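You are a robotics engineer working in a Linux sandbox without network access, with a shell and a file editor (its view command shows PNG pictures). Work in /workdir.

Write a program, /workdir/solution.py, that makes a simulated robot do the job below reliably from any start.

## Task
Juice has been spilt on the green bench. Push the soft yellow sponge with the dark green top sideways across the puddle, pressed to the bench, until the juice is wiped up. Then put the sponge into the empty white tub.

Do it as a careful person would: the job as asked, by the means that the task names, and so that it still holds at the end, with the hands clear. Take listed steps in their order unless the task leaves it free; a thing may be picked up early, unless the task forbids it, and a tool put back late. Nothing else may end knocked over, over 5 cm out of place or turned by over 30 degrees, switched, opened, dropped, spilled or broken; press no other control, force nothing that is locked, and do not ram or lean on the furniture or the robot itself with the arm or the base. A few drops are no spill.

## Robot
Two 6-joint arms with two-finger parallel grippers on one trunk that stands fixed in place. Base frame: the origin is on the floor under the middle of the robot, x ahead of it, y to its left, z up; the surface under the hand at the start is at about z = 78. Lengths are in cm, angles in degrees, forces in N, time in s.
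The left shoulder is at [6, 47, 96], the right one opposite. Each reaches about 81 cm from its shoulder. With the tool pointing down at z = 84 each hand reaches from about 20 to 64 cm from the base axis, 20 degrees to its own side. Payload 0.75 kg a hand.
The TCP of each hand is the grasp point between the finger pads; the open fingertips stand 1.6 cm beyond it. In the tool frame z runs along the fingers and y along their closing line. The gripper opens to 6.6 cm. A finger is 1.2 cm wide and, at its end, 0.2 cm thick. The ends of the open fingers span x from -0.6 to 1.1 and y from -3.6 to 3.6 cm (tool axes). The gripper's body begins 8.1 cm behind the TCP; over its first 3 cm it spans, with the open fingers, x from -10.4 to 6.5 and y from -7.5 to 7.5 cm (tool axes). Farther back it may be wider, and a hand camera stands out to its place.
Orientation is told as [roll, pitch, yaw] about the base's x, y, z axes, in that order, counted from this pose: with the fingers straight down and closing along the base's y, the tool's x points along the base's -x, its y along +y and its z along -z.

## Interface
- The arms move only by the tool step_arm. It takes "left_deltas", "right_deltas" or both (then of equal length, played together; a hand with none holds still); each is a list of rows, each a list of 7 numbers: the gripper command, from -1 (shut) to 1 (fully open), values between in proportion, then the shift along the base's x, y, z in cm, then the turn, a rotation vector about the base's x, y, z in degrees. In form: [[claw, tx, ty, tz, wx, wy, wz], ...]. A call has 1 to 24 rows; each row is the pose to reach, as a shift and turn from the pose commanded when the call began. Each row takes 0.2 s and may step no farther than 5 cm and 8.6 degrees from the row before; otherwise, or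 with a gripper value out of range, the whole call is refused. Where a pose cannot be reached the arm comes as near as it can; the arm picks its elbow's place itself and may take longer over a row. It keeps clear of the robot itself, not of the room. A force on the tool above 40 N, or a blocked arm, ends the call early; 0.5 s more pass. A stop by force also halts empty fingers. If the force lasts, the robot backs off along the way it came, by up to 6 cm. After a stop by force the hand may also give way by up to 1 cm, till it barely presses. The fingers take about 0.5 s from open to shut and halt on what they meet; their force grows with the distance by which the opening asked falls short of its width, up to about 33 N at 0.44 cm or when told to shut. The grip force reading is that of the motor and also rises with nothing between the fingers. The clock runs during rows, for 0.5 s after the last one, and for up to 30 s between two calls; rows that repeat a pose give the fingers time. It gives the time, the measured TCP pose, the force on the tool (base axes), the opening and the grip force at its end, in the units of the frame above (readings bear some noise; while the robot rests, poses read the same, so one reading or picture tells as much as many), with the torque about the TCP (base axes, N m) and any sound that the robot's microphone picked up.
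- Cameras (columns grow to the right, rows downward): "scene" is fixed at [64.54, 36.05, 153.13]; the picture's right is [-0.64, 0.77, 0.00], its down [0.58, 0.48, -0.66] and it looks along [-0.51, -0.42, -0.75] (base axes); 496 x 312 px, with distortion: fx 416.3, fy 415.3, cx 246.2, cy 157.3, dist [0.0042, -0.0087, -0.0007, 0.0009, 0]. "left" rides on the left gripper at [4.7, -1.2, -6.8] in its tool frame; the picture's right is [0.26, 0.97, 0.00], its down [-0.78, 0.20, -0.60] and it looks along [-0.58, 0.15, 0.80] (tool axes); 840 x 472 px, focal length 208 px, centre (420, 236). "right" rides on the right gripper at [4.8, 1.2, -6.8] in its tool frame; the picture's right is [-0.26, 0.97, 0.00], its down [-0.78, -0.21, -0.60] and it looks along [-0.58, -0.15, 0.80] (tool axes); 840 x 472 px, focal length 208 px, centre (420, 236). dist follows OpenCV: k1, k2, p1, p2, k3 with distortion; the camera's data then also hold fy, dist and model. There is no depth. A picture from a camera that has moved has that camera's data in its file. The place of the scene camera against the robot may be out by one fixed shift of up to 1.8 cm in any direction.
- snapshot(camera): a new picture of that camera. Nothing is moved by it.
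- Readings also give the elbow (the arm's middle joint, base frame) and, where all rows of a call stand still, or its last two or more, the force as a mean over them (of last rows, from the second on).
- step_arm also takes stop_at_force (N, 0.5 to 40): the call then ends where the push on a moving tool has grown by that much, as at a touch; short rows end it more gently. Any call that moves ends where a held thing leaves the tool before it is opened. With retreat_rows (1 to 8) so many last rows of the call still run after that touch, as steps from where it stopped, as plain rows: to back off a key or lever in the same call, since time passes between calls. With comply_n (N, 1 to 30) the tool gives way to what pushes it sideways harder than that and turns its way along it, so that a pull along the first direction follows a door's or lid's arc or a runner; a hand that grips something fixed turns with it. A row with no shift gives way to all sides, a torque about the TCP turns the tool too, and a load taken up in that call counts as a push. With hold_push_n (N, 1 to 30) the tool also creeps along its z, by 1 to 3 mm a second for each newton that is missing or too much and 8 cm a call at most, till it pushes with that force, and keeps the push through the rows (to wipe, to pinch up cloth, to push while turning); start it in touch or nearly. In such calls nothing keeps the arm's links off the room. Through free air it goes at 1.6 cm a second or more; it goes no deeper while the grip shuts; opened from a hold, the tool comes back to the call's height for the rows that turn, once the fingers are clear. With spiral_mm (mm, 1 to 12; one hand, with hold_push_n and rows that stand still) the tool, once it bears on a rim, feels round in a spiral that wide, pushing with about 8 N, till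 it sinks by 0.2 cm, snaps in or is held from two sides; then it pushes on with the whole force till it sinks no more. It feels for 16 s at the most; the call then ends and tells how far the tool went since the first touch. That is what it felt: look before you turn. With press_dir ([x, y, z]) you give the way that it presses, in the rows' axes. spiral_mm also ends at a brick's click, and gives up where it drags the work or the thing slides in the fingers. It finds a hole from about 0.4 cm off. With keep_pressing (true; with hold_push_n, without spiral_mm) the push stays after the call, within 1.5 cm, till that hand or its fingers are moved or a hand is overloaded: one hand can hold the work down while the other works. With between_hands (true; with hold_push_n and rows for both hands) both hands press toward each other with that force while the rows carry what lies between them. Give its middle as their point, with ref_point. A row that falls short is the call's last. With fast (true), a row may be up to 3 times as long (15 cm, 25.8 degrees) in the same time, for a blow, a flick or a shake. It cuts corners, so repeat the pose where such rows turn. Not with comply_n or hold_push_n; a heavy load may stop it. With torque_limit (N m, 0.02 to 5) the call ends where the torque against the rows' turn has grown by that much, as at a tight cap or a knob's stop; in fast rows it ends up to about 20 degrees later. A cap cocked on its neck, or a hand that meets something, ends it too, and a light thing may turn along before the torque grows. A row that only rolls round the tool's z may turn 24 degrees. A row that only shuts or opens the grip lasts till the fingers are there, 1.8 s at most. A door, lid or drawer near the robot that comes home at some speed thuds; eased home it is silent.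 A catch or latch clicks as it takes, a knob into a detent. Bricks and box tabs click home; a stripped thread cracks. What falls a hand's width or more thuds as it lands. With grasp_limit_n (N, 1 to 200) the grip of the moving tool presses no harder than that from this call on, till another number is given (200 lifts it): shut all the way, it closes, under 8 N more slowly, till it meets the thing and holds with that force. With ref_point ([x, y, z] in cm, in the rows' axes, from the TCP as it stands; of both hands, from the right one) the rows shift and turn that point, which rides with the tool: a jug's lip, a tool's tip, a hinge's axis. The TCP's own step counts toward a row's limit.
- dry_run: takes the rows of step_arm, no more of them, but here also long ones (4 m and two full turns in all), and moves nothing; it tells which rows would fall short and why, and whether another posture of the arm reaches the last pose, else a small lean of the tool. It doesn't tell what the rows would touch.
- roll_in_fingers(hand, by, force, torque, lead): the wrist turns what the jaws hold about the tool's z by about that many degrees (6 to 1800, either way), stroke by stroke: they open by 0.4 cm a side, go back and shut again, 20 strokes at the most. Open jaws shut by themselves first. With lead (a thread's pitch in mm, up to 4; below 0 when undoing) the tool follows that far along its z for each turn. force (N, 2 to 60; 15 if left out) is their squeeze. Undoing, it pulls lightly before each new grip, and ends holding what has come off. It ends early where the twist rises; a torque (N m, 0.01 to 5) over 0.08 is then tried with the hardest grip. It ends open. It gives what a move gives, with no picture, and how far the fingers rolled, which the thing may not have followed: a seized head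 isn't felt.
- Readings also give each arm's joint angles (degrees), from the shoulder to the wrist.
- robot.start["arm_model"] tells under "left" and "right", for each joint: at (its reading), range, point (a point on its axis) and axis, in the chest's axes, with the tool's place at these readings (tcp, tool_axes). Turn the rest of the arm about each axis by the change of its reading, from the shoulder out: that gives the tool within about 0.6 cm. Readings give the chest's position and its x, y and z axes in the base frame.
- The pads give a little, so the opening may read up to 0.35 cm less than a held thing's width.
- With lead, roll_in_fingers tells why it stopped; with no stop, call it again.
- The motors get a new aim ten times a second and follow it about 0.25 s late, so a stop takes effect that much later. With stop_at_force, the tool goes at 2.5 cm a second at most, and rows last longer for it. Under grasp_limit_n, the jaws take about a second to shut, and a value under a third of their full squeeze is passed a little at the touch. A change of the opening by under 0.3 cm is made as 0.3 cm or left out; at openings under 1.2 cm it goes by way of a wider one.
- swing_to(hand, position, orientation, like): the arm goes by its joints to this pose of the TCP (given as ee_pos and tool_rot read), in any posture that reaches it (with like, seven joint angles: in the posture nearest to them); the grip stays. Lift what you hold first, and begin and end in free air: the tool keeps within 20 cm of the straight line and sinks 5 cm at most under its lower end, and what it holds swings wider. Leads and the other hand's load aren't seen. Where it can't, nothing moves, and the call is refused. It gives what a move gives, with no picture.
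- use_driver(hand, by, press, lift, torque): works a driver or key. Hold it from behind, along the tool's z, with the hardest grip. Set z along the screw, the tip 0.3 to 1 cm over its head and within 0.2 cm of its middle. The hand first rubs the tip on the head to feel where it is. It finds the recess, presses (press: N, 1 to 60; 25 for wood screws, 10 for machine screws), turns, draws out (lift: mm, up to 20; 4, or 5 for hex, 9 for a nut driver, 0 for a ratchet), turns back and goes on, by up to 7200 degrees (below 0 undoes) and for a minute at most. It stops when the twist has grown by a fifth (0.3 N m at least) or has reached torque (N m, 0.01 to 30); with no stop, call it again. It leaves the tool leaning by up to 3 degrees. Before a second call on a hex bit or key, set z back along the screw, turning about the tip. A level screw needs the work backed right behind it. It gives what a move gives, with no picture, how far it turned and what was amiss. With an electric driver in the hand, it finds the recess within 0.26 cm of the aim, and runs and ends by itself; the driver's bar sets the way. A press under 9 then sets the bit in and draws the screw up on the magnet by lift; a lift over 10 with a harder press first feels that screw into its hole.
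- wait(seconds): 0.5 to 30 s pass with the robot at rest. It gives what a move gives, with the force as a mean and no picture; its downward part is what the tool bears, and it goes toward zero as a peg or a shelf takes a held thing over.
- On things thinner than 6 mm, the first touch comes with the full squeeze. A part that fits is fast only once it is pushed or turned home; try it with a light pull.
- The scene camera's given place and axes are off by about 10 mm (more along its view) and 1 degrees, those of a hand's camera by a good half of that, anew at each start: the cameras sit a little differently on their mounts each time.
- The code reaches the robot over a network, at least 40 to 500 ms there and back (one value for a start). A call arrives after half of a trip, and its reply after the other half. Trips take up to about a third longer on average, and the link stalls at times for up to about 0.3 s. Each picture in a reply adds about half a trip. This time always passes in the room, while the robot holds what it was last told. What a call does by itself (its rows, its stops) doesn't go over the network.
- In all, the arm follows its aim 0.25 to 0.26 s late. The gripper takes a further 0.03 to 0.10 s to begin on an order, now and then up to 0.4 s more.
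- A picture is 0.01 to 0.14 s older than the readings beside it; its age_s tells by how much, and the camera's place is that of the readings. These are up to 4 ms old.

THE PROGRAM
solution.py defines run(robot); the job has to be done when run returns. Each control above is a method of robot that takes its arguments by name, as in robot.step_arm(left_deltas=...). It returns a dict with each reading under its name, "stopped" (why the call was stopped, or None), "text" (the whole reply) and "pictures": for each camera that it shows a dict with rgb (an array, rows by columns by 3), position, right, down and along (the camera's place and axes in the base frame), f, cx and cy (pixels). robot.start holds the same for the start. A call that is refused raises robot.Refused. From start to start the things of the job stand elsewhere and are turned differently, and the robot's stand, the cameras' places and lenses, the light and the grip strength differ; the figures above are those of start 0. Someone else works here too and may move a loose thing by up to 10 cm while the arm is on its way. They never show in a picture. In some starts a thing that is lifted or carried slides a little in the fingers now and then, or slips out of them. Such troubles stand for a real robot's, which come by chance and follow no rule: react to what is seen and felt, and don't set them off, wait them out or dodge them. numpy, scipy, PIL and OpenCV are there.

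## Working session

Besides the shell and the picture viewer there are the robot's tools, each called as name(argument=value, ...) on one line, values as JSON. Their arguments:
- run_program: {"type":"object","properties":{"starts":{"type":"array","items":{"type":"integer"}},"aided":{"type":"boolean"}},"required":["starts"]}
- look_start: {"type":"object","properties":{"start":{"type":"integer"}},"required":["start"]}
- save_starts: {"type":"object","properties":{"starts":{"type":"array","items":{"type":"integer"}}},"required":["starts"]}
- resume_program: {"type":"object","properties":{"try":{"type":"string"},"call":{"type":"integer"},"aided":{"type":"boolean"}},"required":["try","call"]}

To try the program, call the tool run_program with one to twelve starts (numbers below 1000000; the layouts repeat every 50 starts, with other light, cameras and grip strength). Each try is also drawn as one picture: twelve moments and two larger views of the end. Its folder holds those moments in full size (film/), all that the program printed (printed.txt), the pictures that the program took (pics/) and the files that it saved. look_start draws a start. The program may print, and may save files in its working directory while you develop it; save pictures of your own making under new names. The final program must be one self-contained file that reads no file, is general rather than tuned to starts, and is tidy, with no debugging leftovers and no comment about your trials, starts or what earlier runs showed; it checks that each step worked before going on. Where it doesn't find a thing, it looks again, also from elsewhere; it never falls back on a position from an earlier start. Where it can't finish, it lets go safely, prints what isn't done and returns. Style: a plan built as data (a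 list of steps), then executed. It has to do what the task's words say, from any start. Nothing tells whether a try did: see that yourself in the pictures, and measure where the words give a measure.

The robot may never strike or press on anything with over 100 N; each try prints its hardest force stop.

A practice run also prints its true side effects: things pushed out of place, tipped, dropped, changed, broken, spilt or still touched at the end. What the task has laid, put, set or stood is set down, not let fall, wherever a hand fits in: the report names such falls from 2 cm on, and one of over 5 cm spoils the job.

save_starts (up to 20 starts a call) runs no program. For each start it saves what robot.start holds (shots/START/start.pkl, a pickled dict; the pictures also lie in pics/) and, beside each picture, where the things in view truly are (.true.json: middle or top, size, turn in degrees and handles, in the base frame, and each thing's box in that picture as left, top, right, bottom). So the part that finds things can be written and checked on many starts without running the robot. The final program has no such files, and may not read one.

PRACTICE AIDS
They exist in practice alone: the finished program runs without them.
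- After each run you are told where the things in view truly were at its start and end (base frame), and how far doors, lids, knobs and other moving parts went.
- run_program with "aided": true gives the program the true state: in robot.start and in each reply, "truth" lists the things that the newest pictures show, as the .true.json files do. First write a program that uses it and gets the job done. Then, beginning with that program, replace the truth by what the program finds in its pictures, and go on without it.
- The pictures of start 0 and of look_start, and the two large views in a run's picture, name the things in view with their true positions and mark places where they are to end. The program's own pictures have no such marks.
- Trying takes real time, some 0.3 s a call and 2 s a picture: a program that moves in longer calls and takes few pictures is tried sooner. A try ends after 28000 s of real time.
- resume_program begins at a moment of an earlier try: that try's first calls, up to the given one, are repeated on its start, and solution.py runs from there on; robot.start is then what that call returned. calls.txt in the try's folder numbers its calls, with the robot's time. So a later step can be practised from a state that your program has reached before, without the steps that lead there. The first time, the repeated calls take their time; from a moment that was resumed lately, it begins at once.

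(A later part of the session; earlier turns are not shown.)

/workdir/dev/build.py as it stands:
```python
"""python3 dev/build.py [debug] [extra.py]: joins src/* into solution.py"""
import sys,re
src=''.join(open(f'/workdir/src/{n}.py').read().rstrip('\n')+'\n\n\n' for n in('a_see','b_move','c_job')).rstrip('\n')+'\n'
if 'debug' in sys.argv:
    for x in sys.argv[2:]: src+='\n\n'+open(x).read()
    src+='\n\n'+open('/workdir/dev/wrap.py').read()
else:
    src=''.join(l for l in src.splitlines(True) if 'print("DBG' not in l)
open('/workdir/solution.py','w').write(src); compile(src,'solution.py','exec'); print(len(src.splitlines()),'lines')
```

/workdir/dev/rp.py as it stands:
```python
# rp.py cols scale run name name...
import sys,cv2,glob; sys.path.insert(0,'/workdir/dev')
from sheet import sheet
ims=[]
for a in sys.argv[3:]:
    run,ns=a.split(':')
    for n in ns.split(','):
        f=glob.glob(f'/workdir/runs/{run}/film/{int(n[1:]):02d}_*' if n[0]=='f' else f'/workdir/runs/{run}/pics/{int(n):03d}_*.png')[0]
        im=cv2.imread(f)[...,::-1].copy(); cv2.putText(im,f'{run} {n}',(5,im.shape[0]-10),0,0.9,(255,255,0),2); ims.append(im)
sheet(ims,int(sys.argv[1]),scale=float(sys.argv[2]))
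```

View /workdir/runs/028_start46/film.png

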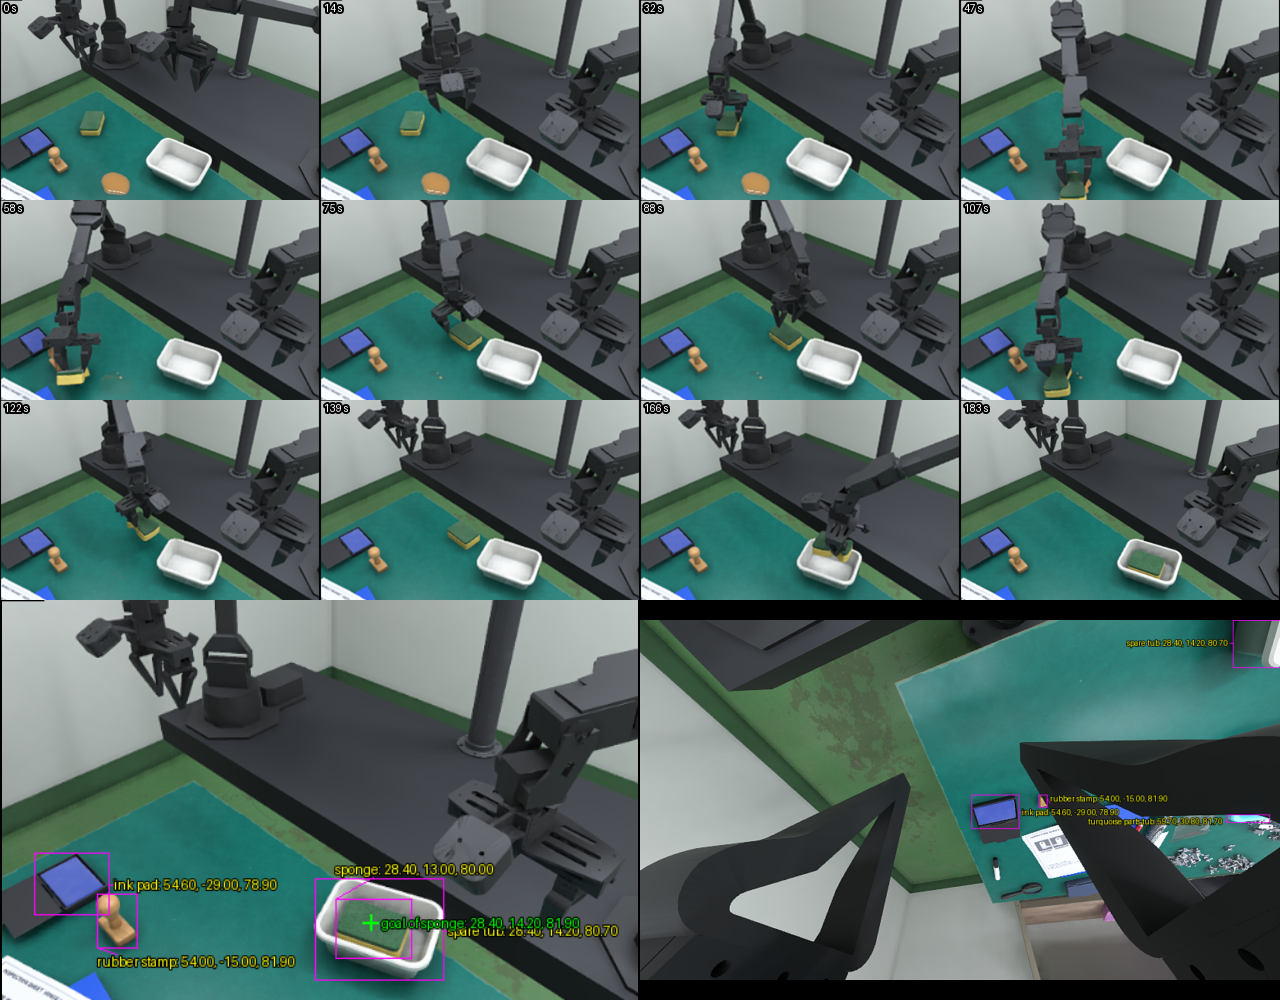

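```bash
cd /workdir && python3 dev/rp.py 3 0.75 028_start46:38,41,44,47,51,57,74,123,f3 && sed -n 30,56p runs/028_start46/calls.txt | tr '\n' ';'; cat dev/tubmoves.py; cat dev/mkresume.py dev/x_resume.py dev/x_snag.py
```

```text
30 33.7 s step_arm;31 34.7 s step_arm;32 35.6 s step_arm;33 35.7 s snapshot;34 39.7 s step_arm;35 39.8 s snapshot;36 41.2 s step_arm;37 43.0 s step_arm;38 43.0 s snapshot;39 46.7 s step_arm;40 46.7 s snapshot;41 51.6 s step_arm;42 52.5 s step_arm;43 52.6 s snapshot;44 57.4 s step_arm;45 58.4 s step_arm;46 59.4 s step_arm;47 60.5 s step_arm;48 60.5 s snapshot;49 65.0 s step_arm;50 65.8 s step_arm;51 68.6 s step_arm;52 70.1 s step_arm;53 71.7 s step_arm;54 72.7 s step_arm;55 74.0 s step_arm;56 75.2 s step_arm;import sys,pickle,numpy as np
np.set_printoptions(suppress=True,linewidth=220,precision=2)
for run in sys.argv[1:]:
    L=pickle.load(open(f'/workdir/runs/{run}/log.pkl','rb')); last=None
    for tag,k,n,x in L:
        T={t['name']:t for t in x.get('truth') or []}
        if 'spare tub' not in T: continue
        t=T['spare tub']; c=np.r_[t['centre'][:2],t['yaw']]
        if last is not None and (np.linalg.norm(c[:2]-last[:2])>0.25 or abs(c[2]-last[2])>1.5) and k:
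            h='left' if 'left_deltas' in k else 'right'
            print(run,n,tag[:22],h,'rows',len(k[h+'_deltas']),np.array(k[h+'_deltas'][-1][:4]),'at',x[h+'_ee_pos'],x[h+'_tool_rot'],'tub',last,'->',c,'sponge',T.get('sponge',{}).get('centre'))
        last=c
"""mkresume.py RUN CALL 'python overrides' [badentry]: a build that replays RUN's log up to CALL, then goes on live"""
import sys,subprocess
run,call,over=sys.argv[1],int(sys.argv[2]),sys.argv[3]
extra=open('/workdir/dev/x_badentry.py').read() if 'badentry' in sys.argv else ''
extra+=f'''
{over}
_inner=run
class _Replay:
    def __init__(s,r):
        import pickle
        s.r=r; s.L=pickle.load(open('/workdir/runs/{run}/log.pkl','rb')); s.start=s.L[0][3]; s.Refused=r.Refused; s.n=0
    def _next(s,snap):
        s.n+=1
        if s.n>{call}: return None
        x=dict(s.L[s.n][3]); assert (s.L[s.n][1] is None)==snap,('diverged',s.n)
        if snap: x['pictures']={{c:dict(p,rgb=cv2.imdecode(p['rgb'],1)) for c,p in x['pictures'].items()}}
        if s.n=={call}: print('DBG LIVE')
        return x
    def snapshot(s,camera): return s._next(True) or s.r.snapshot(camera=camera)
    def step_arm(s,**k): return s._next(False) or s.r.step_arm(**k)
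def run(robot): _inner(_Replay(robot))
'''
open('/workdir/dev/x_resume.py','w').write(extra)
subprocess.run(['python3','/workdir/dev/build.py','debug','/workdir/dev/x_resume.py'])
_plain_run=run
def run(robot):
    done=[]; hover=Job.hover_over_sponge; sign=1 if int(robot.start['left_ee_pos'][0]*100)%2 else -1
    def hover2(self,hand):
        p=hover(self,hand)
        if hand.side not in done:
            done.append(hand.side); print('FAULT mis-aim',hand.side,sign); return shifted(p,0,1.7*sign)
        return p
    Job.hover_over_sponge=hover2
    _plain_run(robot)

TIPS_IN_TUB=2.7
_inner=run
class _Replay:
    def __init__(s,r):
        import pickle
        s.r=r; s.L=pickle.load(open('/workdir/runs/022_start12/log.pkl','rb')); s.start=s.L[0][3]; s.Refused=r.Refused; s.n=0
    def _next(s,snap):
        s.n+=1
        if s.n>117: return None
        x=dict(s.L[s.n][3]); assert (s.L[s.n][1] is None)==snap,('diverged',s.n)
        if snap: x['pictures']={c:dict(p,rgb=cv2.imdecode(p['rgb'],1)) for c,p in x['pictures'].items()}
        if s.n==117: print('DBG LIVE')
        return x
    def snapshot(s,camera): return s._next(True) or s.r.snapshot(camera=camera)
    def step_arm(s,**k): return s._next(False) or s.r.step_arm(**k)
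def run(robot): _inner(_Replay(robot))
def run(robot):
    job=Job(robot); hand=job.hands['right']; job.park(job.hands['left'])
    if [t for t in robot.start['truth'] if t['name']=='sponge'][0]['centre'][1]>-10: job.park(hand); hand=job.hands['left']
    job.find_sponge(hand); job.hover_over_sponge(hand); hand.lift(HOVER_Z)
    def true():
        t=[t for t in hand.readings['truth'] if t['name']=='sponge'][0]; cc=np.array(t['corners'])[:,:2]
        e=max([cc[1]-cc[0]+cc[2]-cc[3],cc[2]-cc[1]+cc[3]-cc[0]],key=np.linalg.norm)
        return np.array(t['centre'][:2]),bearing(e),t['top_z']-81.2
    c,y,_=true(); off=job.seen[SPONGE].xy-c; dy=wrap(job.seen[SPONGE].yaw-y,180); home=c
    for k,(w,how) in enumerate(((3.6,'push'),(4.6,'push'),(4.6,'roll'),(3.6,'roll'),(3.6,'slide'),(4.6,'push'),(3.6,'push'),(4.6,'slide'),(4.6,'roll'),(3.6,'push'))):
        c0,y,top=true()
        if top>0.3: print('DBG E still hooked'); break
        hover=hand.pose_along(c0+off,HOVER_Z,y+dy,spare=2.5); across=heading(hover[3]+90); along=heading(hover[3]); side=1 if (c0-home)@across>=0 else -1
        def finger_at(gap, depth, roll, side, base=hover):
            pose = make_pose(base[:2] + side * (3.3 + gap) * across, SPONGE_TOP - depth, base[3], base[4], -side * roll)
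            pose[:3] -= tool_axes(pose) @ [0, side * FULL_OPENING / 2, FINGER_TIP]
            return pose
        def state(s):
            c,_,top=true(); p=hand.pose; tip=p[:3]+tool_axes(p)@[0, s * FULL_OPENING / 2, FINGER_TIP]
            return '(%.1f %.1f %.0f|%.1f %.1f)'%((tip[:2]-off-c)@across*s-3.2,SPONGE_TOP-tip[2],abs(p[5]),-(c-c0)@across*s if how!='slide' else (c-c0)@along,top)
        hand.travel(finger_at(0.7,-1.2,20,side),0.6)
        for p in [(0.7,0.3,18),(0.4,0.9,16),(-0.2,0.9,14),(-0.5,0.9,10),(-1.1,0.9,0),(-1.1,2.3 if w==3.6 else 1.5,0)]: hand.follow([finger_at(*p,side)],step=0.4)
        hand.set_opening(w); o=' g%.1f'%hand.read('gripper_force'); hand.set_opening(6.6); c0=true()[0]
        s=-side
        for attempt in range(4):
            base=hand.pose; base[3:]=hover[3:]; o+=state(s)
            if how=='slide' and attempt==0:
                d=-1 if (c0-home)@along>=0 else 1
                hand.follow([make_pose(base[:2]+d*6*along,*base[2:])],step=0.7); o+=state(s)
                hand.follow([at_height(hand.pose,HOVER_Z)],step=0.7); o+=state(s)
            else:
                path=[(-0.2,1.0,0),(-0.5,1.0,4),(-1.0,0.9,16),(0.2,0.9,16),(0.4,-2.0,12)] if how!='roll' else [(0,1.0,0),(0,1.0,4),(0,0.9,16),(1.0,0.9,16),(1.2,-2.0,12)]
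                for p in path: hand.follow([finger_at(*p,s,base)],step=0.4 if p[1]>0 else 0.8); o+=state(s)
            if true()[2]<0.3: break
            hand.view(); o+='\nDBG E      HOOKED, again '
            hand.go(make_pose(hand.pose[:2],81.8,*hover[3:]),0.5,step=0.7); s=s if attempt!=1 else -s
        print('DBG E',k,w,how,s,o)
```

View /workdir/dev/m0.png

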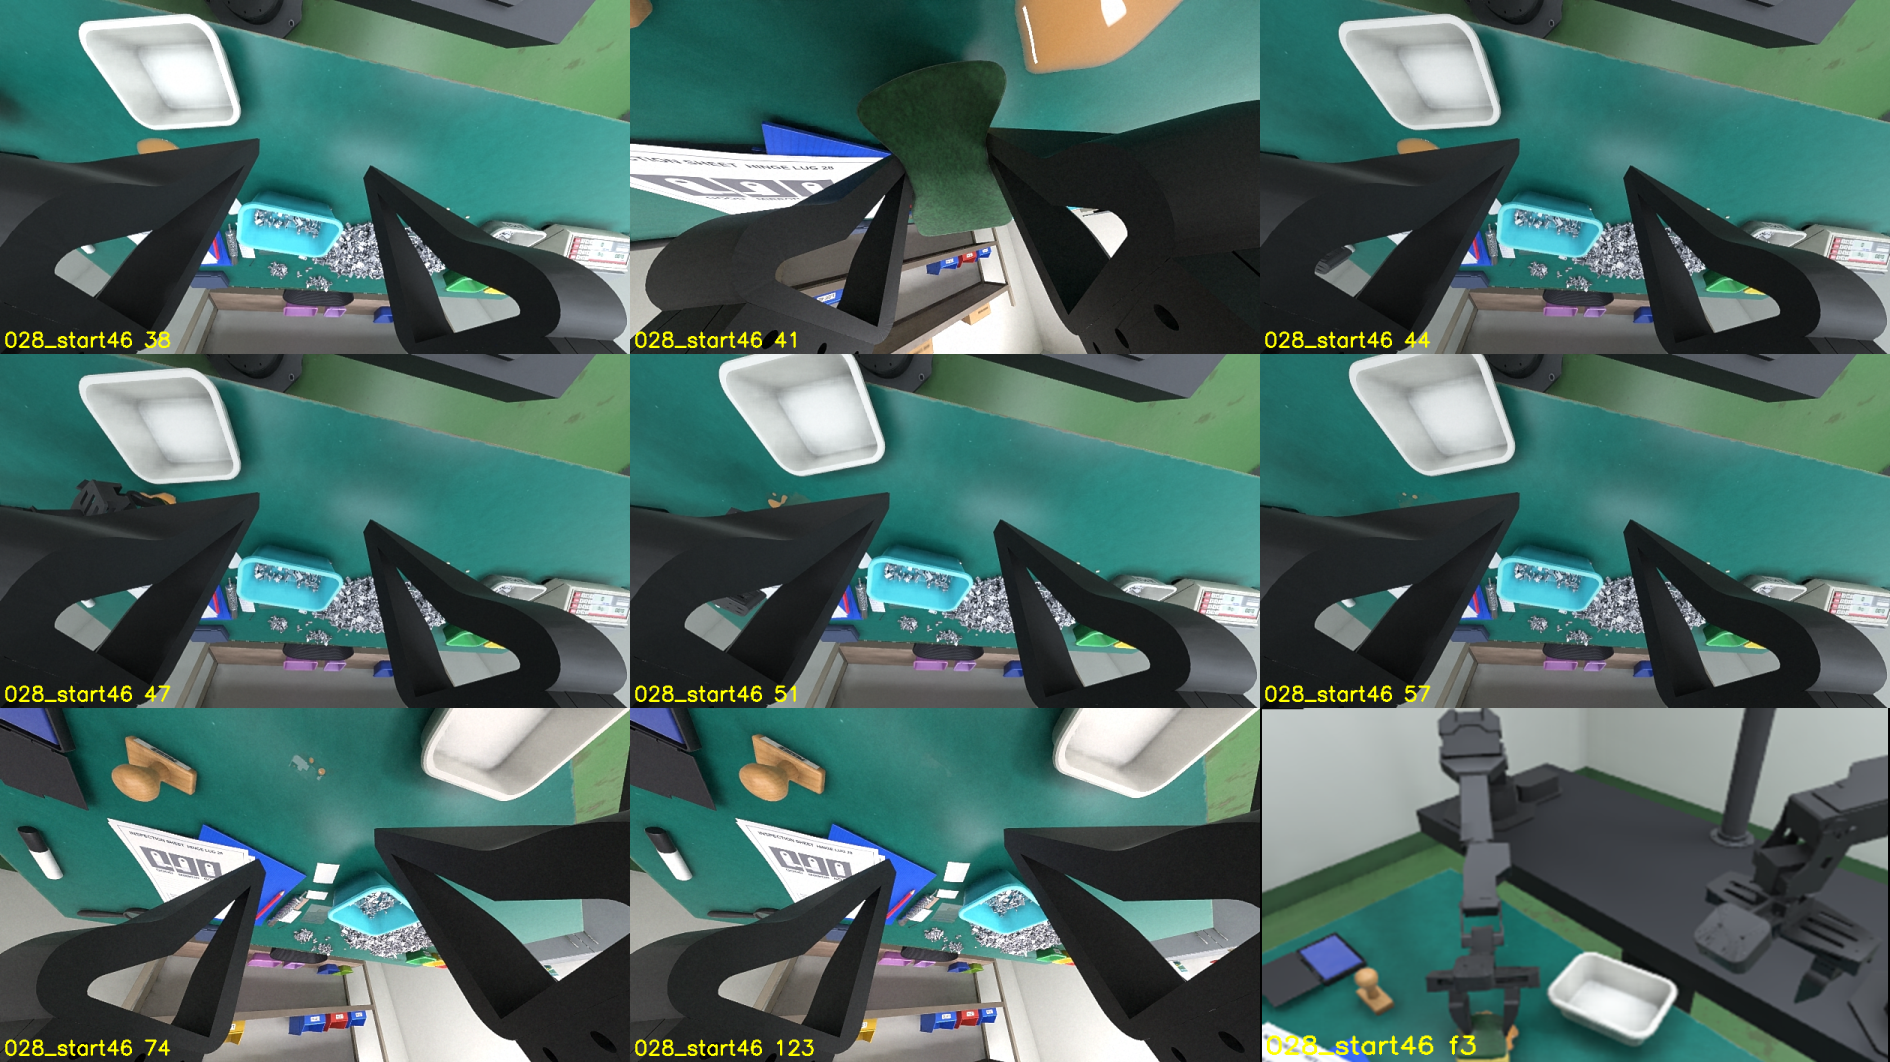

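```bash
cd /workdir && python3 dev/build.py debug
```

```text
1118 lines
```

run_program(starts=[46,48], aided=true)

```text
start 46: the program ran to its end; ended at 122 s after 96 calls; force stops 0; side effects: none; picture: runs/029_start46/film.png
truly, at the start (base frame, cm): sponge middle [36.8, -22.3, 79.6]; spare tub middle [30.6, 12.0, 80.7], turned -76.0 degrees; rubber stamp middle [54.0, -15.0, 81.9], turned -90.0 degrees; ink pad middle [54.6, -29.0, 78.9], turned 90.0 degrees; ink pad lid middle [62.0, -29.0, 79.5], turned to 180.0 degrees (shut 0.0, open 180.0); white paper scrap middle [59.5, 14.5, 78.1], its own corners [[63.5, 13.6, 78.0], [61.4, 18.1, 78.0], [55.5, 15.4, 78.0], [57.6, 10.9, 78.0]], 100% lying open; hinge lug middle [59.0, 23.1, 79.8], turned 178.0 degrees; hinge lug middle [58.1, 27.4, 80.3], turned -43.0 degrees
truly, at the end (base frame, cm): sponge middle [28.0, 13.9, 80.0]; spare tub middle [27.9, 14.6, 80.7], turned -68.0 degrees; ink pad middle [54.6, -29.0, 78.9], turned 90.0 degrees; hinge lug middle [56.0, 39.8, 78.9], turned -92.0 degrees; turquoise parts tub middle [59.7, 30.8, 81.7], turned 82.0 degrees; rubber stamp middle [53.7, -15.0, 81.9], turned -84.0 degrees; hinge lug middle [58.9, 27.6, 78.6], turned 169.0 degrees; hinge lug middle [58.8, 29.7, 79.6], turned -165.0 degrees; hinge lug middle [59.4, 30.1, 79.2], turned -164.0 degrees; hinge lug middle [59.7, 24.7, 79.8], turned 20.0 degrees; hinge lug middle [59.0, 23.1, 79.8], turned 178.0 degrees; hinge lug middle [60.7, 37.4, 79.7], turned 171.0 degrees; hinge lug middle [62.2, 32.6, 79.3], turned -129.0 degrees; hinge lug middle [62.1, 31.6, 78.6], turned -129.0 degrees; hinge lug middle [60.6, 39.2, 79.8], turned -125.0 degrees; hinge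 lug middle [62.5, 34.9, 79.8], turned -13.0 degrees
truly, parts that move: ink pad lid turns from 0 (shut) to 180 (open) degrees: 180 at the start, 180 to 180 on the way, 180 at the end
The juice is wiped up and the sponge is in the tub.

start 48: the program ran to its end; ended at 376 s after 319 calls; force stops 0; side effects: sponge is still touched; picture: runs/029_start48/film.png
truly, at the start (base frame, cm): sponge middle [35.0, -6.3, 79.6]; spare tub middle [38.7, 19.0, 80.7], turned 56.0 degrees; hinge lug middle [55.8, 25.7, 79.2], turned 178.0 degrees; hinge lug middle [57.9, 23.1, 79.2], turned -18.0 degrees; hinge lug middle [58.1, 27.4, 80.3], turned -43.0 degrees; hinge lug middle [59.0, 22.7, 79.5], turned 93.0 degrees; hinge lug middle [58.4, 26.5, 79.4], turned 1.0 degrees; hinge lug middle [56.8, 30.2, 78.5], turned -178.0 degrees; hinge lug middle [59.0, 23.1, 79.8], turned 178.0 degrees; turquoise parts tub middle [59.7, 30.8, 81.7], turned 82.0 degrees; hinge lug middle [59.7, 24.7, 79.8], turned 20.0 degrees; hinge lug middle [58.9, 27.6, 78.6], turned 169.0 degrees; hinge lug middle [60.6, 22.3, 79.7], turned 99.0 degrees; hinge lug middle [58.8, 29.7, 79.6], turned -165.0 degrees; hinge lug middle [58.4, 30.8, 79.2], turned -86.0 degrees; hinge lug middle [59.4, 30.1, 79.2], turned -164.0 degrees
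truly, at the end (base frame, cm): sponge middle [40.6, -30.5, 100.7]; spare tub middle [38.7, 19.0, 80.7], turned 56.0 degrees; ink pad middle [54.6, -29.0, 78.9], turned 90.0 degrees; rubber stamp middle [54.0, -15.0, 81.9], turned -90.0 degrees; ink pad lid middle [62.0, -29.0, 79.5], turned to 180.0 degrees (shut 0.0, open 180.0)
truly, parts that move: ink pad lid turns from 0 (shut) to 180 (open) degrees: 180 at the start, 180 to 180 on the way, 180 at the end
Could not find the sponge again: the sponge was not found.
Could not find the sponge again: the sponge was not found.
Could not find the sponge again: the sponge was not found.
Could not find the sponge again: the sponge was not found.
Could not find the sponge again: the sponge was not found.
Could not find the sponge again: the sponge was not found.
Could not find the sponge again: the sponge was not found.
Could not find the sponge again: the sponge was not found.
Could not find the sponge again: the sponge was not found.
Could not find the sponge again: the sponge was not found.
Could not find the sponge again: the sponge was not found.
Giving up. Not done: find the sponge again; take the sponge up; put the sponge into the tub; check that the sponge is in the tub; withdraw.
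```

```bash
cd /workdir && python3 dev/tubmoves.py 029_start46; sed -n '/DBG step wipe/,/DBG step see which/p' runs/029_start46/trace.txt | cut -c1-260; grep -a "DBG puddle\|DBG sight white\|held_at" runs/029_start46/trace.txt | cut -c1-300
```

```text
029_start46 40 wipe the juice up right rows 20 [ 0.15  6.09 -0.73 -0.05] at [47.42, 7.68, 79.8] [3.7, -34.9, 51.8] tub [ 30.6  12.  -76. ] -> [ 27.9  14.6 -68. ] sponge [48.0, 8.8, 80.0]
DBG step wipe the juice up
  #32 snap left
      true sponge [37.6, -23.2, 82.0] top 83.7 corners [[32.5, -23.7, 80.9], [36.6, -28.3, 80.9], [43.0, -22.5, 83.2], [39.0, -18.0, 83.1]]
      true tub [30.6, 12.0, 80.7] yaw -76.0
DBG watch left Sighting(shape=Shape(name='white tub', length=16.6, width=12.55, corner=2.6, top=5.45, skirt=0.6, band=1.7), xy=array([32.33, 11.15]), yaw=np.float64(108.25582726890862), coverage=1.0, tilt=array([0.81, 2.48]), rise=np.float64(0.6611856624675784
  #33 t38.4 r n16 d[16.87 21.38 -0.81] -> [53.96, -2.19, 82.89] rot [0.3, -35.1, 50.3] F [-19.3, -15.5, 4.5] w 3.89 g 6.7   
      true sponge [55.0, -1.1, 82.6] top 86.5 corners [[50.1, -2.3, 81.4], [54.2, -6.1, 81.2], [60.3, 0.0, 83.9], [55.7, 4.2, 84.1]]
      true tub [30.6, 12.0, 80.7] yaw -76.0
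  #34 snap right
      true sponge [55.0, -1.0, 82.6] top 86.5 corners [[50.1, -2.3, 81.4], [54.3, -6.1, 81.2], [60.3, 0.0, 83.9], [55.7, 4.2, 84.1]]
      true tub [30.6, 12.0, 80.7] yaw -76.0
  #35 t39.8 r n3 d[-0.37 -0.46 -2.83] -> [54.18, -2.17, 81.47] rot [0.3, -36.3, 50.4] F [5.9, 5.1, 7.1] w 3.89 g 7.4   
      true sponge [55.2, -1.0, 81.4] top 85.2 corners [[50.2, -2.3, 80.3], [54.5, -6.1, 80.1], [60.5, 0.1, 82.5], [55.9, 4.3, 82.8]]
      true tub [30.6, 12.0, 80.7] yaw -76.0
  #36 t41.5 r n6 d[0. 0. 0.] -> [54.23, -2.16, 80.93] rot [0.3, -36.5, 50.4] F [0.8, 1.1, 7.6] w 3.89 g 6.9 P  
      true sponge [55.2, -1.0, 81.0] top 84.8 corners [[50.3, -2.3, 80.1], [54.5, -6.1, 79.9], [60.5, 0.1, 82.1], [56.0, 4.3, 82.3]]
      true tub [30.6, 12.0, 80.7] yaw -76.0
  #37 snap left
      true sponge [55.2, -1.0, 81.0] top 84.8 corners [[50.3, -2.3, 80.1], [54.5, -6.1, 79.9], [60.5, 0.1, 82.1], [56.0, 4.3, 82.3]]
      true tub [30.6, 12.0, 80.7] yaw -76.0
DBG watch left Sighting(shape=Shape(name='white tub', length=16.6, width=12.55, corner=2.6, top=5.45, skirt=0.6, band=1.7), xy=array([32.34, 11.11]), yaw=np.float64(108.28494234185803), coverage=1.0, tilt=array([0.74, 2.42]), rise=np.float64(0.6625067162074916
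DBG stroke [53.95 -2.32 43.9   5.92] 50.632643802964296 36.0
  #38 t45.2 r n14 d[-10.28   8.06   0.  ] -> [47.16, 3.9, 80.07] rot [-2.2, -36.4, 50.7] F [10.0, -10.1, 10.1] w 3.97 g 9.7 P  
      true sponge [48.3, 4.7, 80.1] top 83.0 corners [[43.4, 3.1, 78.9], [48.7, -0.3, 78.5], [53.5, 6.0, 80.2], [49.0, 10.3, 80.3]]
      true tub [30.6, 12.0, 80.7] yaw -76.0
  #39 snap left
      true sponge [48.3, 4.7, 80.1] top 83.0 corners [[43.4, 3.1, 78.9], [48.7, -0.3, 78.5], [53.5, 6.0, 80.2], [49.0, 10.3, 80.3]]
      true tub [30.6, 12.0, 80.7] yaw -76.0
DBG watch left Sighting(shape=Shape(name='white tub', length=16.6, width=12.55, corner=2.6, top=5.45, skirt=0.6, band=1.7), xy=array([32.19, 11.12]), yaw=np.float64(108.45059646358202), coverage=1.0, tilt=array([0.45, 2.77]), rise=np.float64(0.6183394420724819
DBG stroke [43.98 10.74 56.35  0.59] 50.632643802964296 36.0
  #40 t50.1 r n20 d[ 6.09 -0.73 -0.05] -> [47.42, 7.68, 79.8] rot [3.7, -34.9, 51.8] F [-7.6, 12.8, 10.1] w 3.86 g 6.3 P  
      true sponge [48.0, 8.8, 80.0] top 82.9 corners [[43.0, 7.9, 78.3], [47.4, 3.7, 79.1], [53.4, 10.4, 79.7], [48.6, 14.2, 80.2]]
      true tub [27.9, 14.6, 80.7] yaw -68.0
  #41 t51.4 r n4 d[ 3.08 -2.52 -0.  ] -> [51.16, 4.5, 79.82] rot [3.4, -34.5, 51.3] F [-25.0, -12.2, 12.0] w 3.89 g 7.4 P  
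      true sponge [51.8, 5.6, 80.0] top 82.8 corners [[46.8, 4.7, 78.3], [51.1, 0.5, 79.1], [57.2, 7.1, 79.7], [52.5, 11.0, 80.1]]
      true tub [27.9, 14.6, 80.7] yaw -68.0
  #42 snap left
      true sponge [51.8, 5.6, 80.0] top 82.8 corners [[46.8, 4.7, 78.3], [51.1, 0.5, 79.1], [57.2, 7.1, 79.7], [52.5, 11.0, 80.1]]
      true tub [27.9, 14.6, 80.7] yaw -68.0
DBG watch left Sighting(shape=Shape(name='white tub', length=16.6, width=12.55, corner=2.6, top=5.45, skirt=0.6, band=1.7), xy=array([29.48, 13.65]), yaw=np.float64(116.36582501785651), coverage=0.6944444444444444, tilt=array([1.03, 2.31]), rise=np.float64(0.7
DBG stroke [51.56 -5.24 40.35  3.96] 50.632643802964296 36.0
  #43 t56.3 r n20 d[-7.1  -3.67  0.12] -> [48.69, -2.27, 79.82] rot [-3.1, -36.7, 50.3] F [24.1, 8.3, 10.4] w 3.94 g 9.6 P  
      true sponge [49.8, -1.3, 80.5] top 84.1 corners [[45.4, -4.0, 79.2], [48.5, -6.1, 79.6], [54.9, 0.0, 81.5], [50.4, 4.2, 81.4]]
      true tub [27.9, 14.6, 80.7] yaw -68.0
  #44 t57.9 r n5 d[-3.71  3.06 -0.01] -> [45.2, 0.51, 79.72] rot [-3.0, -36.4, 50.0] F [15.1, -1.3, 11.2] w 3.97 g 9.7 P  
      true sponge [46.3, 1.3, 80.2] top 83.5 corners [[41.6, -0.7, 78.5], [45.3, -3.5, 79.9], [51.4, 2.7, 80.8], [46.9, 6.9, 80.6]]
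      true tub [27.9, 14.6, 80.7] yaw -68.0
  #45 t58.9 r n2 d[0.48 0.56 6.13] -> [42.57, 1.31, 81.33] rot [-2.4, -33.2, 50.4] F [1.1, -1.0, -8.4] w 3.89 g 6.7   
      true sponge [43.5, 2.3, 81.3] top 84.8 corners [[38.4, 1.0, 80.3], [43.0, -2.6, 80.6], [48.7, 3.6, 82.3], [44.2, 7.8, 82.1]]
      true tub [27.9, 14.6, 80.7] yaw -68.0
  #46 t59.8 r n2 d[ 2.69 -0.7   2.48] -> [44.75, 0.83, 83.45] rot [-2.6, -36.1, 50.3] F [-2.1, -1.0, -7.2] w 3.89 g 7.0   
      true sponge [45.7, 1.9, 83.3] top 87.2 corners [[40.7, 0.7, 81.8], [45.0, -3.1, 82.3], [50.9, 3.0, 84.7], [46.4, 7.3, 84.5]]
      true tub [27.9, 14.6, 80.7] yaw -68.0
DBG step see which hand is to take over
DBG sight white tub Sighting(shape=Shape(name='white tub', length=16.6, width=12.55, corner=2.6, top=5.45, skirt=0.6, band=1.7), xy=array([30.61, 11.05]), yaw=np.float64(108.14371822928307), coverage=0.8888888888888888, tilt=array([1.24, 1.92]), rise=np.float64(0.7163219800138142))
DBG puddle [46.81  2.68] 43.25373513219367
DBG held_at [ 37.21 -23.71  80.74  44.6    0.26  -0.27] [ 0.03 -0.76] 0.06959269732226167
DBG sight white tub Sighting(shape=Shape(name='white tub', length=16.6, width=12.55, corner=2.6, top=5.45, skirt=0.6, band=1.7), xy=array([27.79, 13.36]), yaw=np.float64(116.97171886154088), coverage=0.6111111111111112, tilt=array([1.3 , 1.55]), rise=np.float64(0.6329543507733277))
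DBG held_at [ 30.28  -1.32  80.76 -70.28   2.51  -0.24] [1.4  1.93] 0.24046972251590912
DBG sight white tub Sighting(shape=Shape(name='white tub', length=16.6, width=12.55, corner=2.6, top=5.45, skirt=0.6, band=1.7), xy=array([27.82, 13.61]), yaw=np.float64(116.78035911583886), coverage=0.7222222222222222, tilt=array([1.55, 1.97]), rise=np.float64(0.5374244022686818))
```

```bash
cd /workdir && sed -n '/DBG step wipe/,/DBG step check that the bench/p' runs/029_start48/trace.txt | grep -v "true tub" | cut -c1-260;  grep -a "held_at\|DBG entry" runs/029_start48/trace.txt | cut -c1-300
```

```text
DBG step wipe the juice up
  #31 snap left
      true sponge [35.1, -5.4, 81.4] top 83.3 corners [[30.8, -8.4, 80.2], [39.4, -8.6, 80.1], [39.5, -2.4, 80.2], [31.0, -2.1, 80.4]]
DBG watch left Sighting(shape=Shape(name='white tub', length=16.6, width=12.55, corner=2.6, top=5.45, skirt=0.6, band=1.7), xy=array([39.33, 18.5 ]), yaw=np.float64(56.68946356601614), coverage=0.8888888888888888, tilt=array([4.98, 0.72]), rise=np.float64(0.56
  #32 t39.5 r n11 d[19.32  2.15 -0.56] -> [53.57, -2.88, 84.36] rot [5.6, -31.9, 48.4] F [-16.2, -12.8, 2.7] w 3.89 g 5.8   
      true sponge [54.2, -1.3, 83.1] top 87.0 corners [[49.2, -2.9, 82.2], [53.6, -6.4, 81.7], [59.4, 0.1, 84.1], [54.6, 4.0, 84.6]]
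  #33 snap right
      true sponge [54.2, -1.3, 83.1] top 87.0 corners [[49.2, -2.9, 82.2], [53.6, -6.3, 81.7], [59.5, 0.2, 84.1], [54.6, 4.0, 84.6]]
  #34 t41.5 r n5 d[-0.51 -0.35 -3.85] -> [53.64, -2.94, 81.83] rot [3.6, -32.9, 48.9] F [2.1, 1.1, 7.6] w 3.91 g 6.7   
      true sponge [54.3, -1.4, 80.9] top 84.4 corners [[49.2, -2.8, 80.4], [53.8, -6.5, 80.2], [59.6, 0.1, 81.6], [54.7, 4.0, 81.9]]
  #35 t43.3 r n6 d[0. 0. 0.] -> [53.67, -2.94, 81.53] rot [3.4, -33.0, 48.9] F [0.7, 0.7, 9.0] w 3.91 g 6.3 P  
      true sponge [54.3, -1.3, 80.7] top 84.2 corners [[49.2, -2.8, 80.4], [53.8, -6.5, 80.1], [59.6, 0.2, 81.3], [54.7, 4.1, 81.6]]
  #36 snap left
      true sponge [54.3, -1.3, 80.7] top 84.2 corners [[49.2, -2.8, 80.4], [53.8, -6.5, 80.1], [59.6, 0.2, 81.3], [54.7, 4.1, 81.6]]
DBG watch left Sighting(shape=Shape(name='white tub', length=16.6, width=12.55, corner=2.6, top=5.45, skirt=0.6, band=1.7), xy=array([39.32, 18.46]), yaw=np.float64(56.72062357478037), coverage=0.8888888888888888, tilt=array([4.89, 0.71]), rise=np.float64(0.56
DBG stroke [53.57 -3.04 43.53  5.21] 50.580785380904686 32.0
  #37 t47.2 r n14 d[-10.1    8.1    0.02] -> [45.71, 3.77, 80.88] rot [1.6, -32.6, 49.0] F [-0.7, -15.1, 10.1] w 3.95 g 7.5 P  
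      true sponge [46.5, 4.9, 80.0] top 82.7 corners [[41.5, 3.0, 79.6], [47.1, -0.2, 78.7], [51.7, 6.5, 80.0], [46.9, 10.5, 79.7]]
  #38 snap left
      true sponge [46.5, 4.9, 80.0] top 82.7 corners [[41.5, 3.0, 79.6], [47.1, -0.2, 78.7], [51.7, 6.5, 80.0], [46.9, 10.5, 79.7]]
DBG watch left Sighting(shape=Shape(name='white tub', length=16.6, width=12.55, corner=2.6, top=5.45, skirt=0.6, band=1.7), xy=array([39.29, 18.6 ]), yaw=np.float64(56.83244766464365), coverage=0.8888888888888888, tilt=array([5.09, 1.02]), rise=np.float64(0.61
DBG stroke [45.75  7.92 55.8  -0.33] 50.580785380904686 32.0
  #39 t51.9 r n18 d[10.09 -4.04 -0.08] -> [52.06, 2.64, 80.48] rot [6.1, -31.1, 48.8] F [-21.3, -11.5, 9.2] w 3.95 g 7.2 P  
      true sponge [52.2, 4.1, 79.8] top 82.3 corners [[47.1, 2.9, 78.4], [51.7, -1.2, 79.3], [57.5, 5.7, 78.9], [52.8, 9.5, 79.6]]
  #40 snap left
      true sponge [52.2, 4.1, 79.8] top 82.3 corners [[47.1, 2.9, 78.4], [51.7, -1.2, 79.3], [57.5, 5.7, 78.9], [52.8, 9.5, 79.6]]
DBG watch left Sighting(shape=Shape(name='white tub', length=16.6, width=12.55, corner=2.6, top=5.45, skirt=0.6, band=1.7), xy=array([39.36, 18.44]), yaw=np.float64(56.783205525971894), coverage=0.8888888888888888, tilt=array([4.86, 0.68]), rise=np.float64(0.5
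DBG stroke [51.34 -5.75 40.14  3.46] 50.580785380904686 32.0
  #41 t57.0 r n20 d[-8.95 -1.7   0.14] -> [47.14, -1.96, 80.09] rot [1.2, -33.6, 48.1] F [20.0, 3.4, 10.4] w 4.02 g 9.5 P  
      true sponge [48.0, -0.2, 80.4] top 84.0 corners [[43.5, -3.0, 78.8], [46.6, -4.4, 80.1], [52.9, 1.3, 81.6], [48.1, 5.1, 81.4]]
  #42 t58.4 r n4 d[-2.97  2.44 -0.  ] -> [44.06, 0.45, 80.05] rot [1.0, -32.9, 48.2] F [5.5, -11.5, 9.8] w 4.02 g 10.0 P  
      true sponge [44.9, 2.2, 80.3] top 83.7 corners [[40.2, -0.6, 79.0], [43.5, -2.1, 80.2], [49.9, 3.9, 81.2], [45.0, 7.6, 81.0]]
  #43 t59.7 r n3 d[0.4  0.6  6.24] -> [41.6, 1.59, 82.01] rot [2.3, -30.0, 48.6] F [0.8, -0.7, -9.0] w 3.93 g 6.9   
      true sponge [42.3, 3.6, 81.6] top 85.2 corners [[37.5, 1.0, 80.4], [40.7, -0.9, 80.9], [47.3, 5.7, 82.7], [42.0, 8.8, 82.5]]
  #44 t60.7 r n2 d[ 2.55 -1.62  1.7 ] -> [43.91, 0.49, 83.97] rot [0.9, -32.8, 48.6] F [10.4, 13.2, -6.8] w 3.92 g 7.1   
      true sponge [44.7, 2.7, 83.6] top 87.5 corners [[40.1, 0.1, 81.8], [44.4, -1.3, 82.9], [49.5, 5.1, 85.2], [44.0, 7.9, 84.7]]
DBG step see which hand is to take over
  #45 snap left
      true sponge [44.7, 2.8, 83.7] top 87.6 corners [[40.1, 0.2, 81.8], [44.4, -1.3, 83.0], [49.5, 5.1, 85.3], [44.0, 7.9, 84.7]]
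DBG watch left Sighting(shape=Shape(name='white tub', length=16.6, width=12.55, corner=2.6, top=5.45, skirt=0.6, band=1.7), xy=array([39.29, 18.47]), yaw=np.float64(56.71517562726561), coverage=0.8888888888888888, tilt=array([4.91, 0.8 ]), rise=np.float64(0.54
DBG step set the sponge down
DBG relay (np.float64(-0.17097214129342203), array([ 31.73,  -1.37,  80.96, 105.  ,   0.18,   0.  ]), array([ 31.5,  -0.5,  85. , -75. ,   0. ,   0. ]))
  #46 t64.8 r n11 d[-12.42  -1.77  -1.  ] -> [31.97, -1.28, 85.51] rot [3.2, -4.0, 104.5] F [-10.6, -16.8, -0.5] w 3.92 g 6.6   
      true sponge [31.1, 0.5, 84.0] top 86.2 corners [[26.4, 2.8, 83.4], [30.8, -5.0, 84.9], [34.3, -2.1, 85.0], [31.7, 5.9, 83.0]]
  #47 t65.7 r n1 d[-0.37 -0.33 -1.82] -> [31.75, -1.37, 84.12] rot [2.3, -2.0, 105.2] F [2.5, 2.3, 5.1] w 3.92 g 7.2   
      true sponge [30.9, 0.3, 82.6] top 84.6 corners [[26.2, 2.6, 81.8], [30.7, -5.2, 83.6], [34.0, -2.9, 81.1], [31.5, 5.7, 81.4]]
  #48 t67.1 r n4 d[-0.11 -0.01 -2.88] -> [31.63, -1.42, 81.27] rot [1.9, -2.5, 104.8] F [1.9, 2.4, 5.6] w 3.93 g 6.9   
      true sponge [30.8, 0.3, 79.8] top 81.7 corners [[26.1, 2.6, 78.9], [30.5, -5.2, 80.9], [33.8, -2.9, 78.4], [31.4, 5.7, 78.6]]
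  #49 t69.2 r n3 d[0. 0. 0.] -> [31.62, -1.41, 81.24] rot [1.9, -2.5, 104.8] F [1.4, 2.2, 1.2] w 6.59 g 0.9   
      true sponge [30.4, 0.5, 79.7] top 81.5 corners [[25.4, 2.5, 78.6], [30.3, -4.9, 78.6], [35.1, -1.6, 78.2], [30.5, 5.9, 80.9]]
  #50 t70.2 r n2 d[ 0.64 -0.57  1.45] -> [31.67, -2.13, 80.89] rot [2.2, -2.3, 105.1] F [10.5, 19.3, -2.8] w 6.59 g 0.6   
      true sponge [30.3, 0.1, 79.8] top 81.7 corners [[25.3, 2.0, 78.8], [30.5, -5.4, 80.8], [35.0, -2.2, 79.2], [30.1, 5.5, 78.9]]
  #51 t71.5 r n3 d[ 0.44 -1.15  0.34] -> [32.11, -3.42, 81.06] rot [2.4, -2.1, 104.8] F [10.1, 18.4, -3.9] w 6.59 g 0.7   
      true sponge [30.8, -1.1, 80.0] top 82.0 corners [[25.7, 1.1, 79.2], [30.8, -6.5, 80.8], [35.5, -3.4, 80.2], [30.7, 4.4, 79.1]]
  #52 t72.8 r n3 d[ 0.41 -1.45  0.17] -> [32.54, -4.83, 81.19] rot [1.5, -2.7, 104.6] F [10.1, 16.9, -6.2] w 6.59 g 0.6   
      true sponge [31.2, -2.5, 80.0] top 82.0 corners [[26.2, -0.3, 79.3], [31.2, -8.0, 80.9], [35.9, -4.8, 80.4], [31.2, 3.0, 79.1]]
  #53 t74.2 r n4 d[ 0.45 -1.88  0.04] -> [33.05, -6.7, 81.29] rot [1.8, -2.6, 104.7] F [9.6, 16.0, -4.6] w 6.59 g 0.6   
      true sponge [31.7, -4.4, 79.8] top 81.6 corners [[26.7, -2.3, 78.8], [31.5, -9.8, 78.7], [36.5, -6.6, 78.3], [31.9, 1.1, 80.8]]
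  #54 snap right
      true sponge [31.7, -4.5, 79.8] top 81.7 corners [[26.7, -2.4, 78.9], [31.5, -9.9, 78.7], [36.5, -6.7, 78.3], [31.9, 1.0, 80.9]]
DBG between 5.75
  #55 t75.4 r n1 d[ 0.06 -0.27  0.04] -> [33.14, -7.06, 81.36] rot [2.2, -2.8, 104.8] F [10.8, 16.5, -4.3] w 6.59 g 0.5   
      true sponge [31.8, -4.8, 79.9] top 81.7 corners [[26.8, -2.7, 78.9], [31.5, -10.2, 78.8], [36.6, -7.0, 78.4], [32.0, 0.7, 80.8]]
  #56 t76.2 r n1 d[ 0.18 -0.35  0.01] -> [33.26, -7.31, 81.35] rot [1.7, -2.6, 104.6] F [11.0, 15.7, -4.3] w 6.59 g 0.6   
      true sponge [31.9, -5.0, 79.8] top 81.6 corners [[26.9, -2.9, 78.8], [31.7, -10.4, 78.8], [36.7, -7.3, 78.4], [32.2, 0.4, 80.8]]
  #57 t77.0 r n1 d[ 0.02 -0.5   0.1 ] -> [33.35, -7.9, 81.47] rot [1.4, -2.6, 104.8] F [11.5, 15.7, -6.3] w 6.59 g 1.2   
      true sponge [32.0, -5.6, 79.9] top 81.8 corners [[27.0, -3.5, 78.8], [31.8, -11.0, 79.0], [36.8, -7.8, 78.5], [32.2, -0.1, 80.8]]
  #58 t77.9 r n1 d[ 0.05 -0.5   0.07] -> [33.39, -8.32, 81.54] rot [1.8, -2.9, 104.9] F [11.2, 15.3, -4.5] w 6.59 g 0.8   
      true sponge [32.1, -6.0, 80.0] top 81.9 corners [[27.0, -4.0, 78.9], [31.8, -11.5, 79.1], [36.8, -8.3, 78.6], [32.3, -0.5, 80.8]]
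  #59 snap right
      true sponge [32.0, -6.1, 80.0] top 81.9 corners [[27.0, -4.0, 78.9], [31.8, -11.5, 79.1], [36.8, -8.3, 78.6], [32.2, -0.6, 80.8]]
DBG between 5.75
  #60 t79.3 r n2 d[-0.47  1.11 -0.98] -> [33.25, -7.27, 82.19] rot [1.3, -3.3, 104.4] F [-10.2, -13.3, 0.4] w 6.59 g 0.4   
      true sponge [32.0, -4.9, 80.6] top 82.5 corners [[27.0, -2.9, 79.4], [31.7, -10.4, 79.7], [36.7, -7.3, 79.2], [32.2, 0.6, 81.3]]
  #61 t80.5 r n3 d[-0.45  1.32 -0.77] -> [32.8, -5.93, 81.33] rot [1.7, -2.9, 105.0] F [-8.9, -15.0, 1.2] w 6.59 g 0.7   
      true sponge [31.5, -3.6, 79.8] top 81.6 corners [[26.5, -1.5, 78.8], [31.2, -9.1, 78.8], [36.3, -5.9, 78.4], [31.7, 1.8, 80.8]]
  #62 t82.0 r n4 d[-0.53  2.07 -0.  ] -> [32.3, -3.88, 81.31] rot [2.0, -2.5, 104.8] F [-9.5, -16.2, 1.6] w 6.59 g 0.7   
      true sponge [31.0, -1.6, 79.8] top 81.6 corners [[26.0, 0.5, 78.8], [30.7, -7.0, 78.8], [35.7, -3.9, 78.3], [31.2, 3.9, 80.8]]
  #63 t83.6 r n5 d[-0.67  2.45 -0.09] -> [31.76, -1.44, 81.2] rot [1.8, -2.4, 105.0] F [-9.3, -18.1, 1.8] w 6.59 g 0.7   
      true sponge [30.4, 0.8, 79.8] top 81.5 corners [[25.5, 3.0, 78.7], [30.1, -4.6, 78.6], [35.2, -1.5, 78.3], [30.7, 6.2, 80.8]]
  #64 snap right
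      true sponge [30.4, 0.8, 79.8] top 81.5 corners [[25.5, 3.0, 78.7], [30.1, -4.6, 78.6], [35.2, -1.5, 78.3], [30.7, 6.2, 80.8]]
DBG between 6.25
  #65 t86.0 r n7 d[0.17 0.27 6.44] -> [31.66, -1.43, 85.31] rot [2.3, -1.5, 105.0] F [1.0, -0.2, -8.7] w 6.59 g 0.6   
      true sponge [30.3, 0.9, 83.6] top 85.7 corners [[25.4, 2.9, 82.4], [30.1, -4.6, 83.0], [35.1, -1.5, 82.3], [30.6, 6.4, 84.1]]
DBG step check that the bench is dry
DBG entry (array([ 1.05, -0.08]), 0.9166666666666666, np.float64(-0.026208239824313778), np.float64(-1.1830921744792988))
DBG held_at [34.43 -5.29 80.96 -0.13  0.18  0.1 ] [-2.95 -0.07] -0.1710004861552237
```

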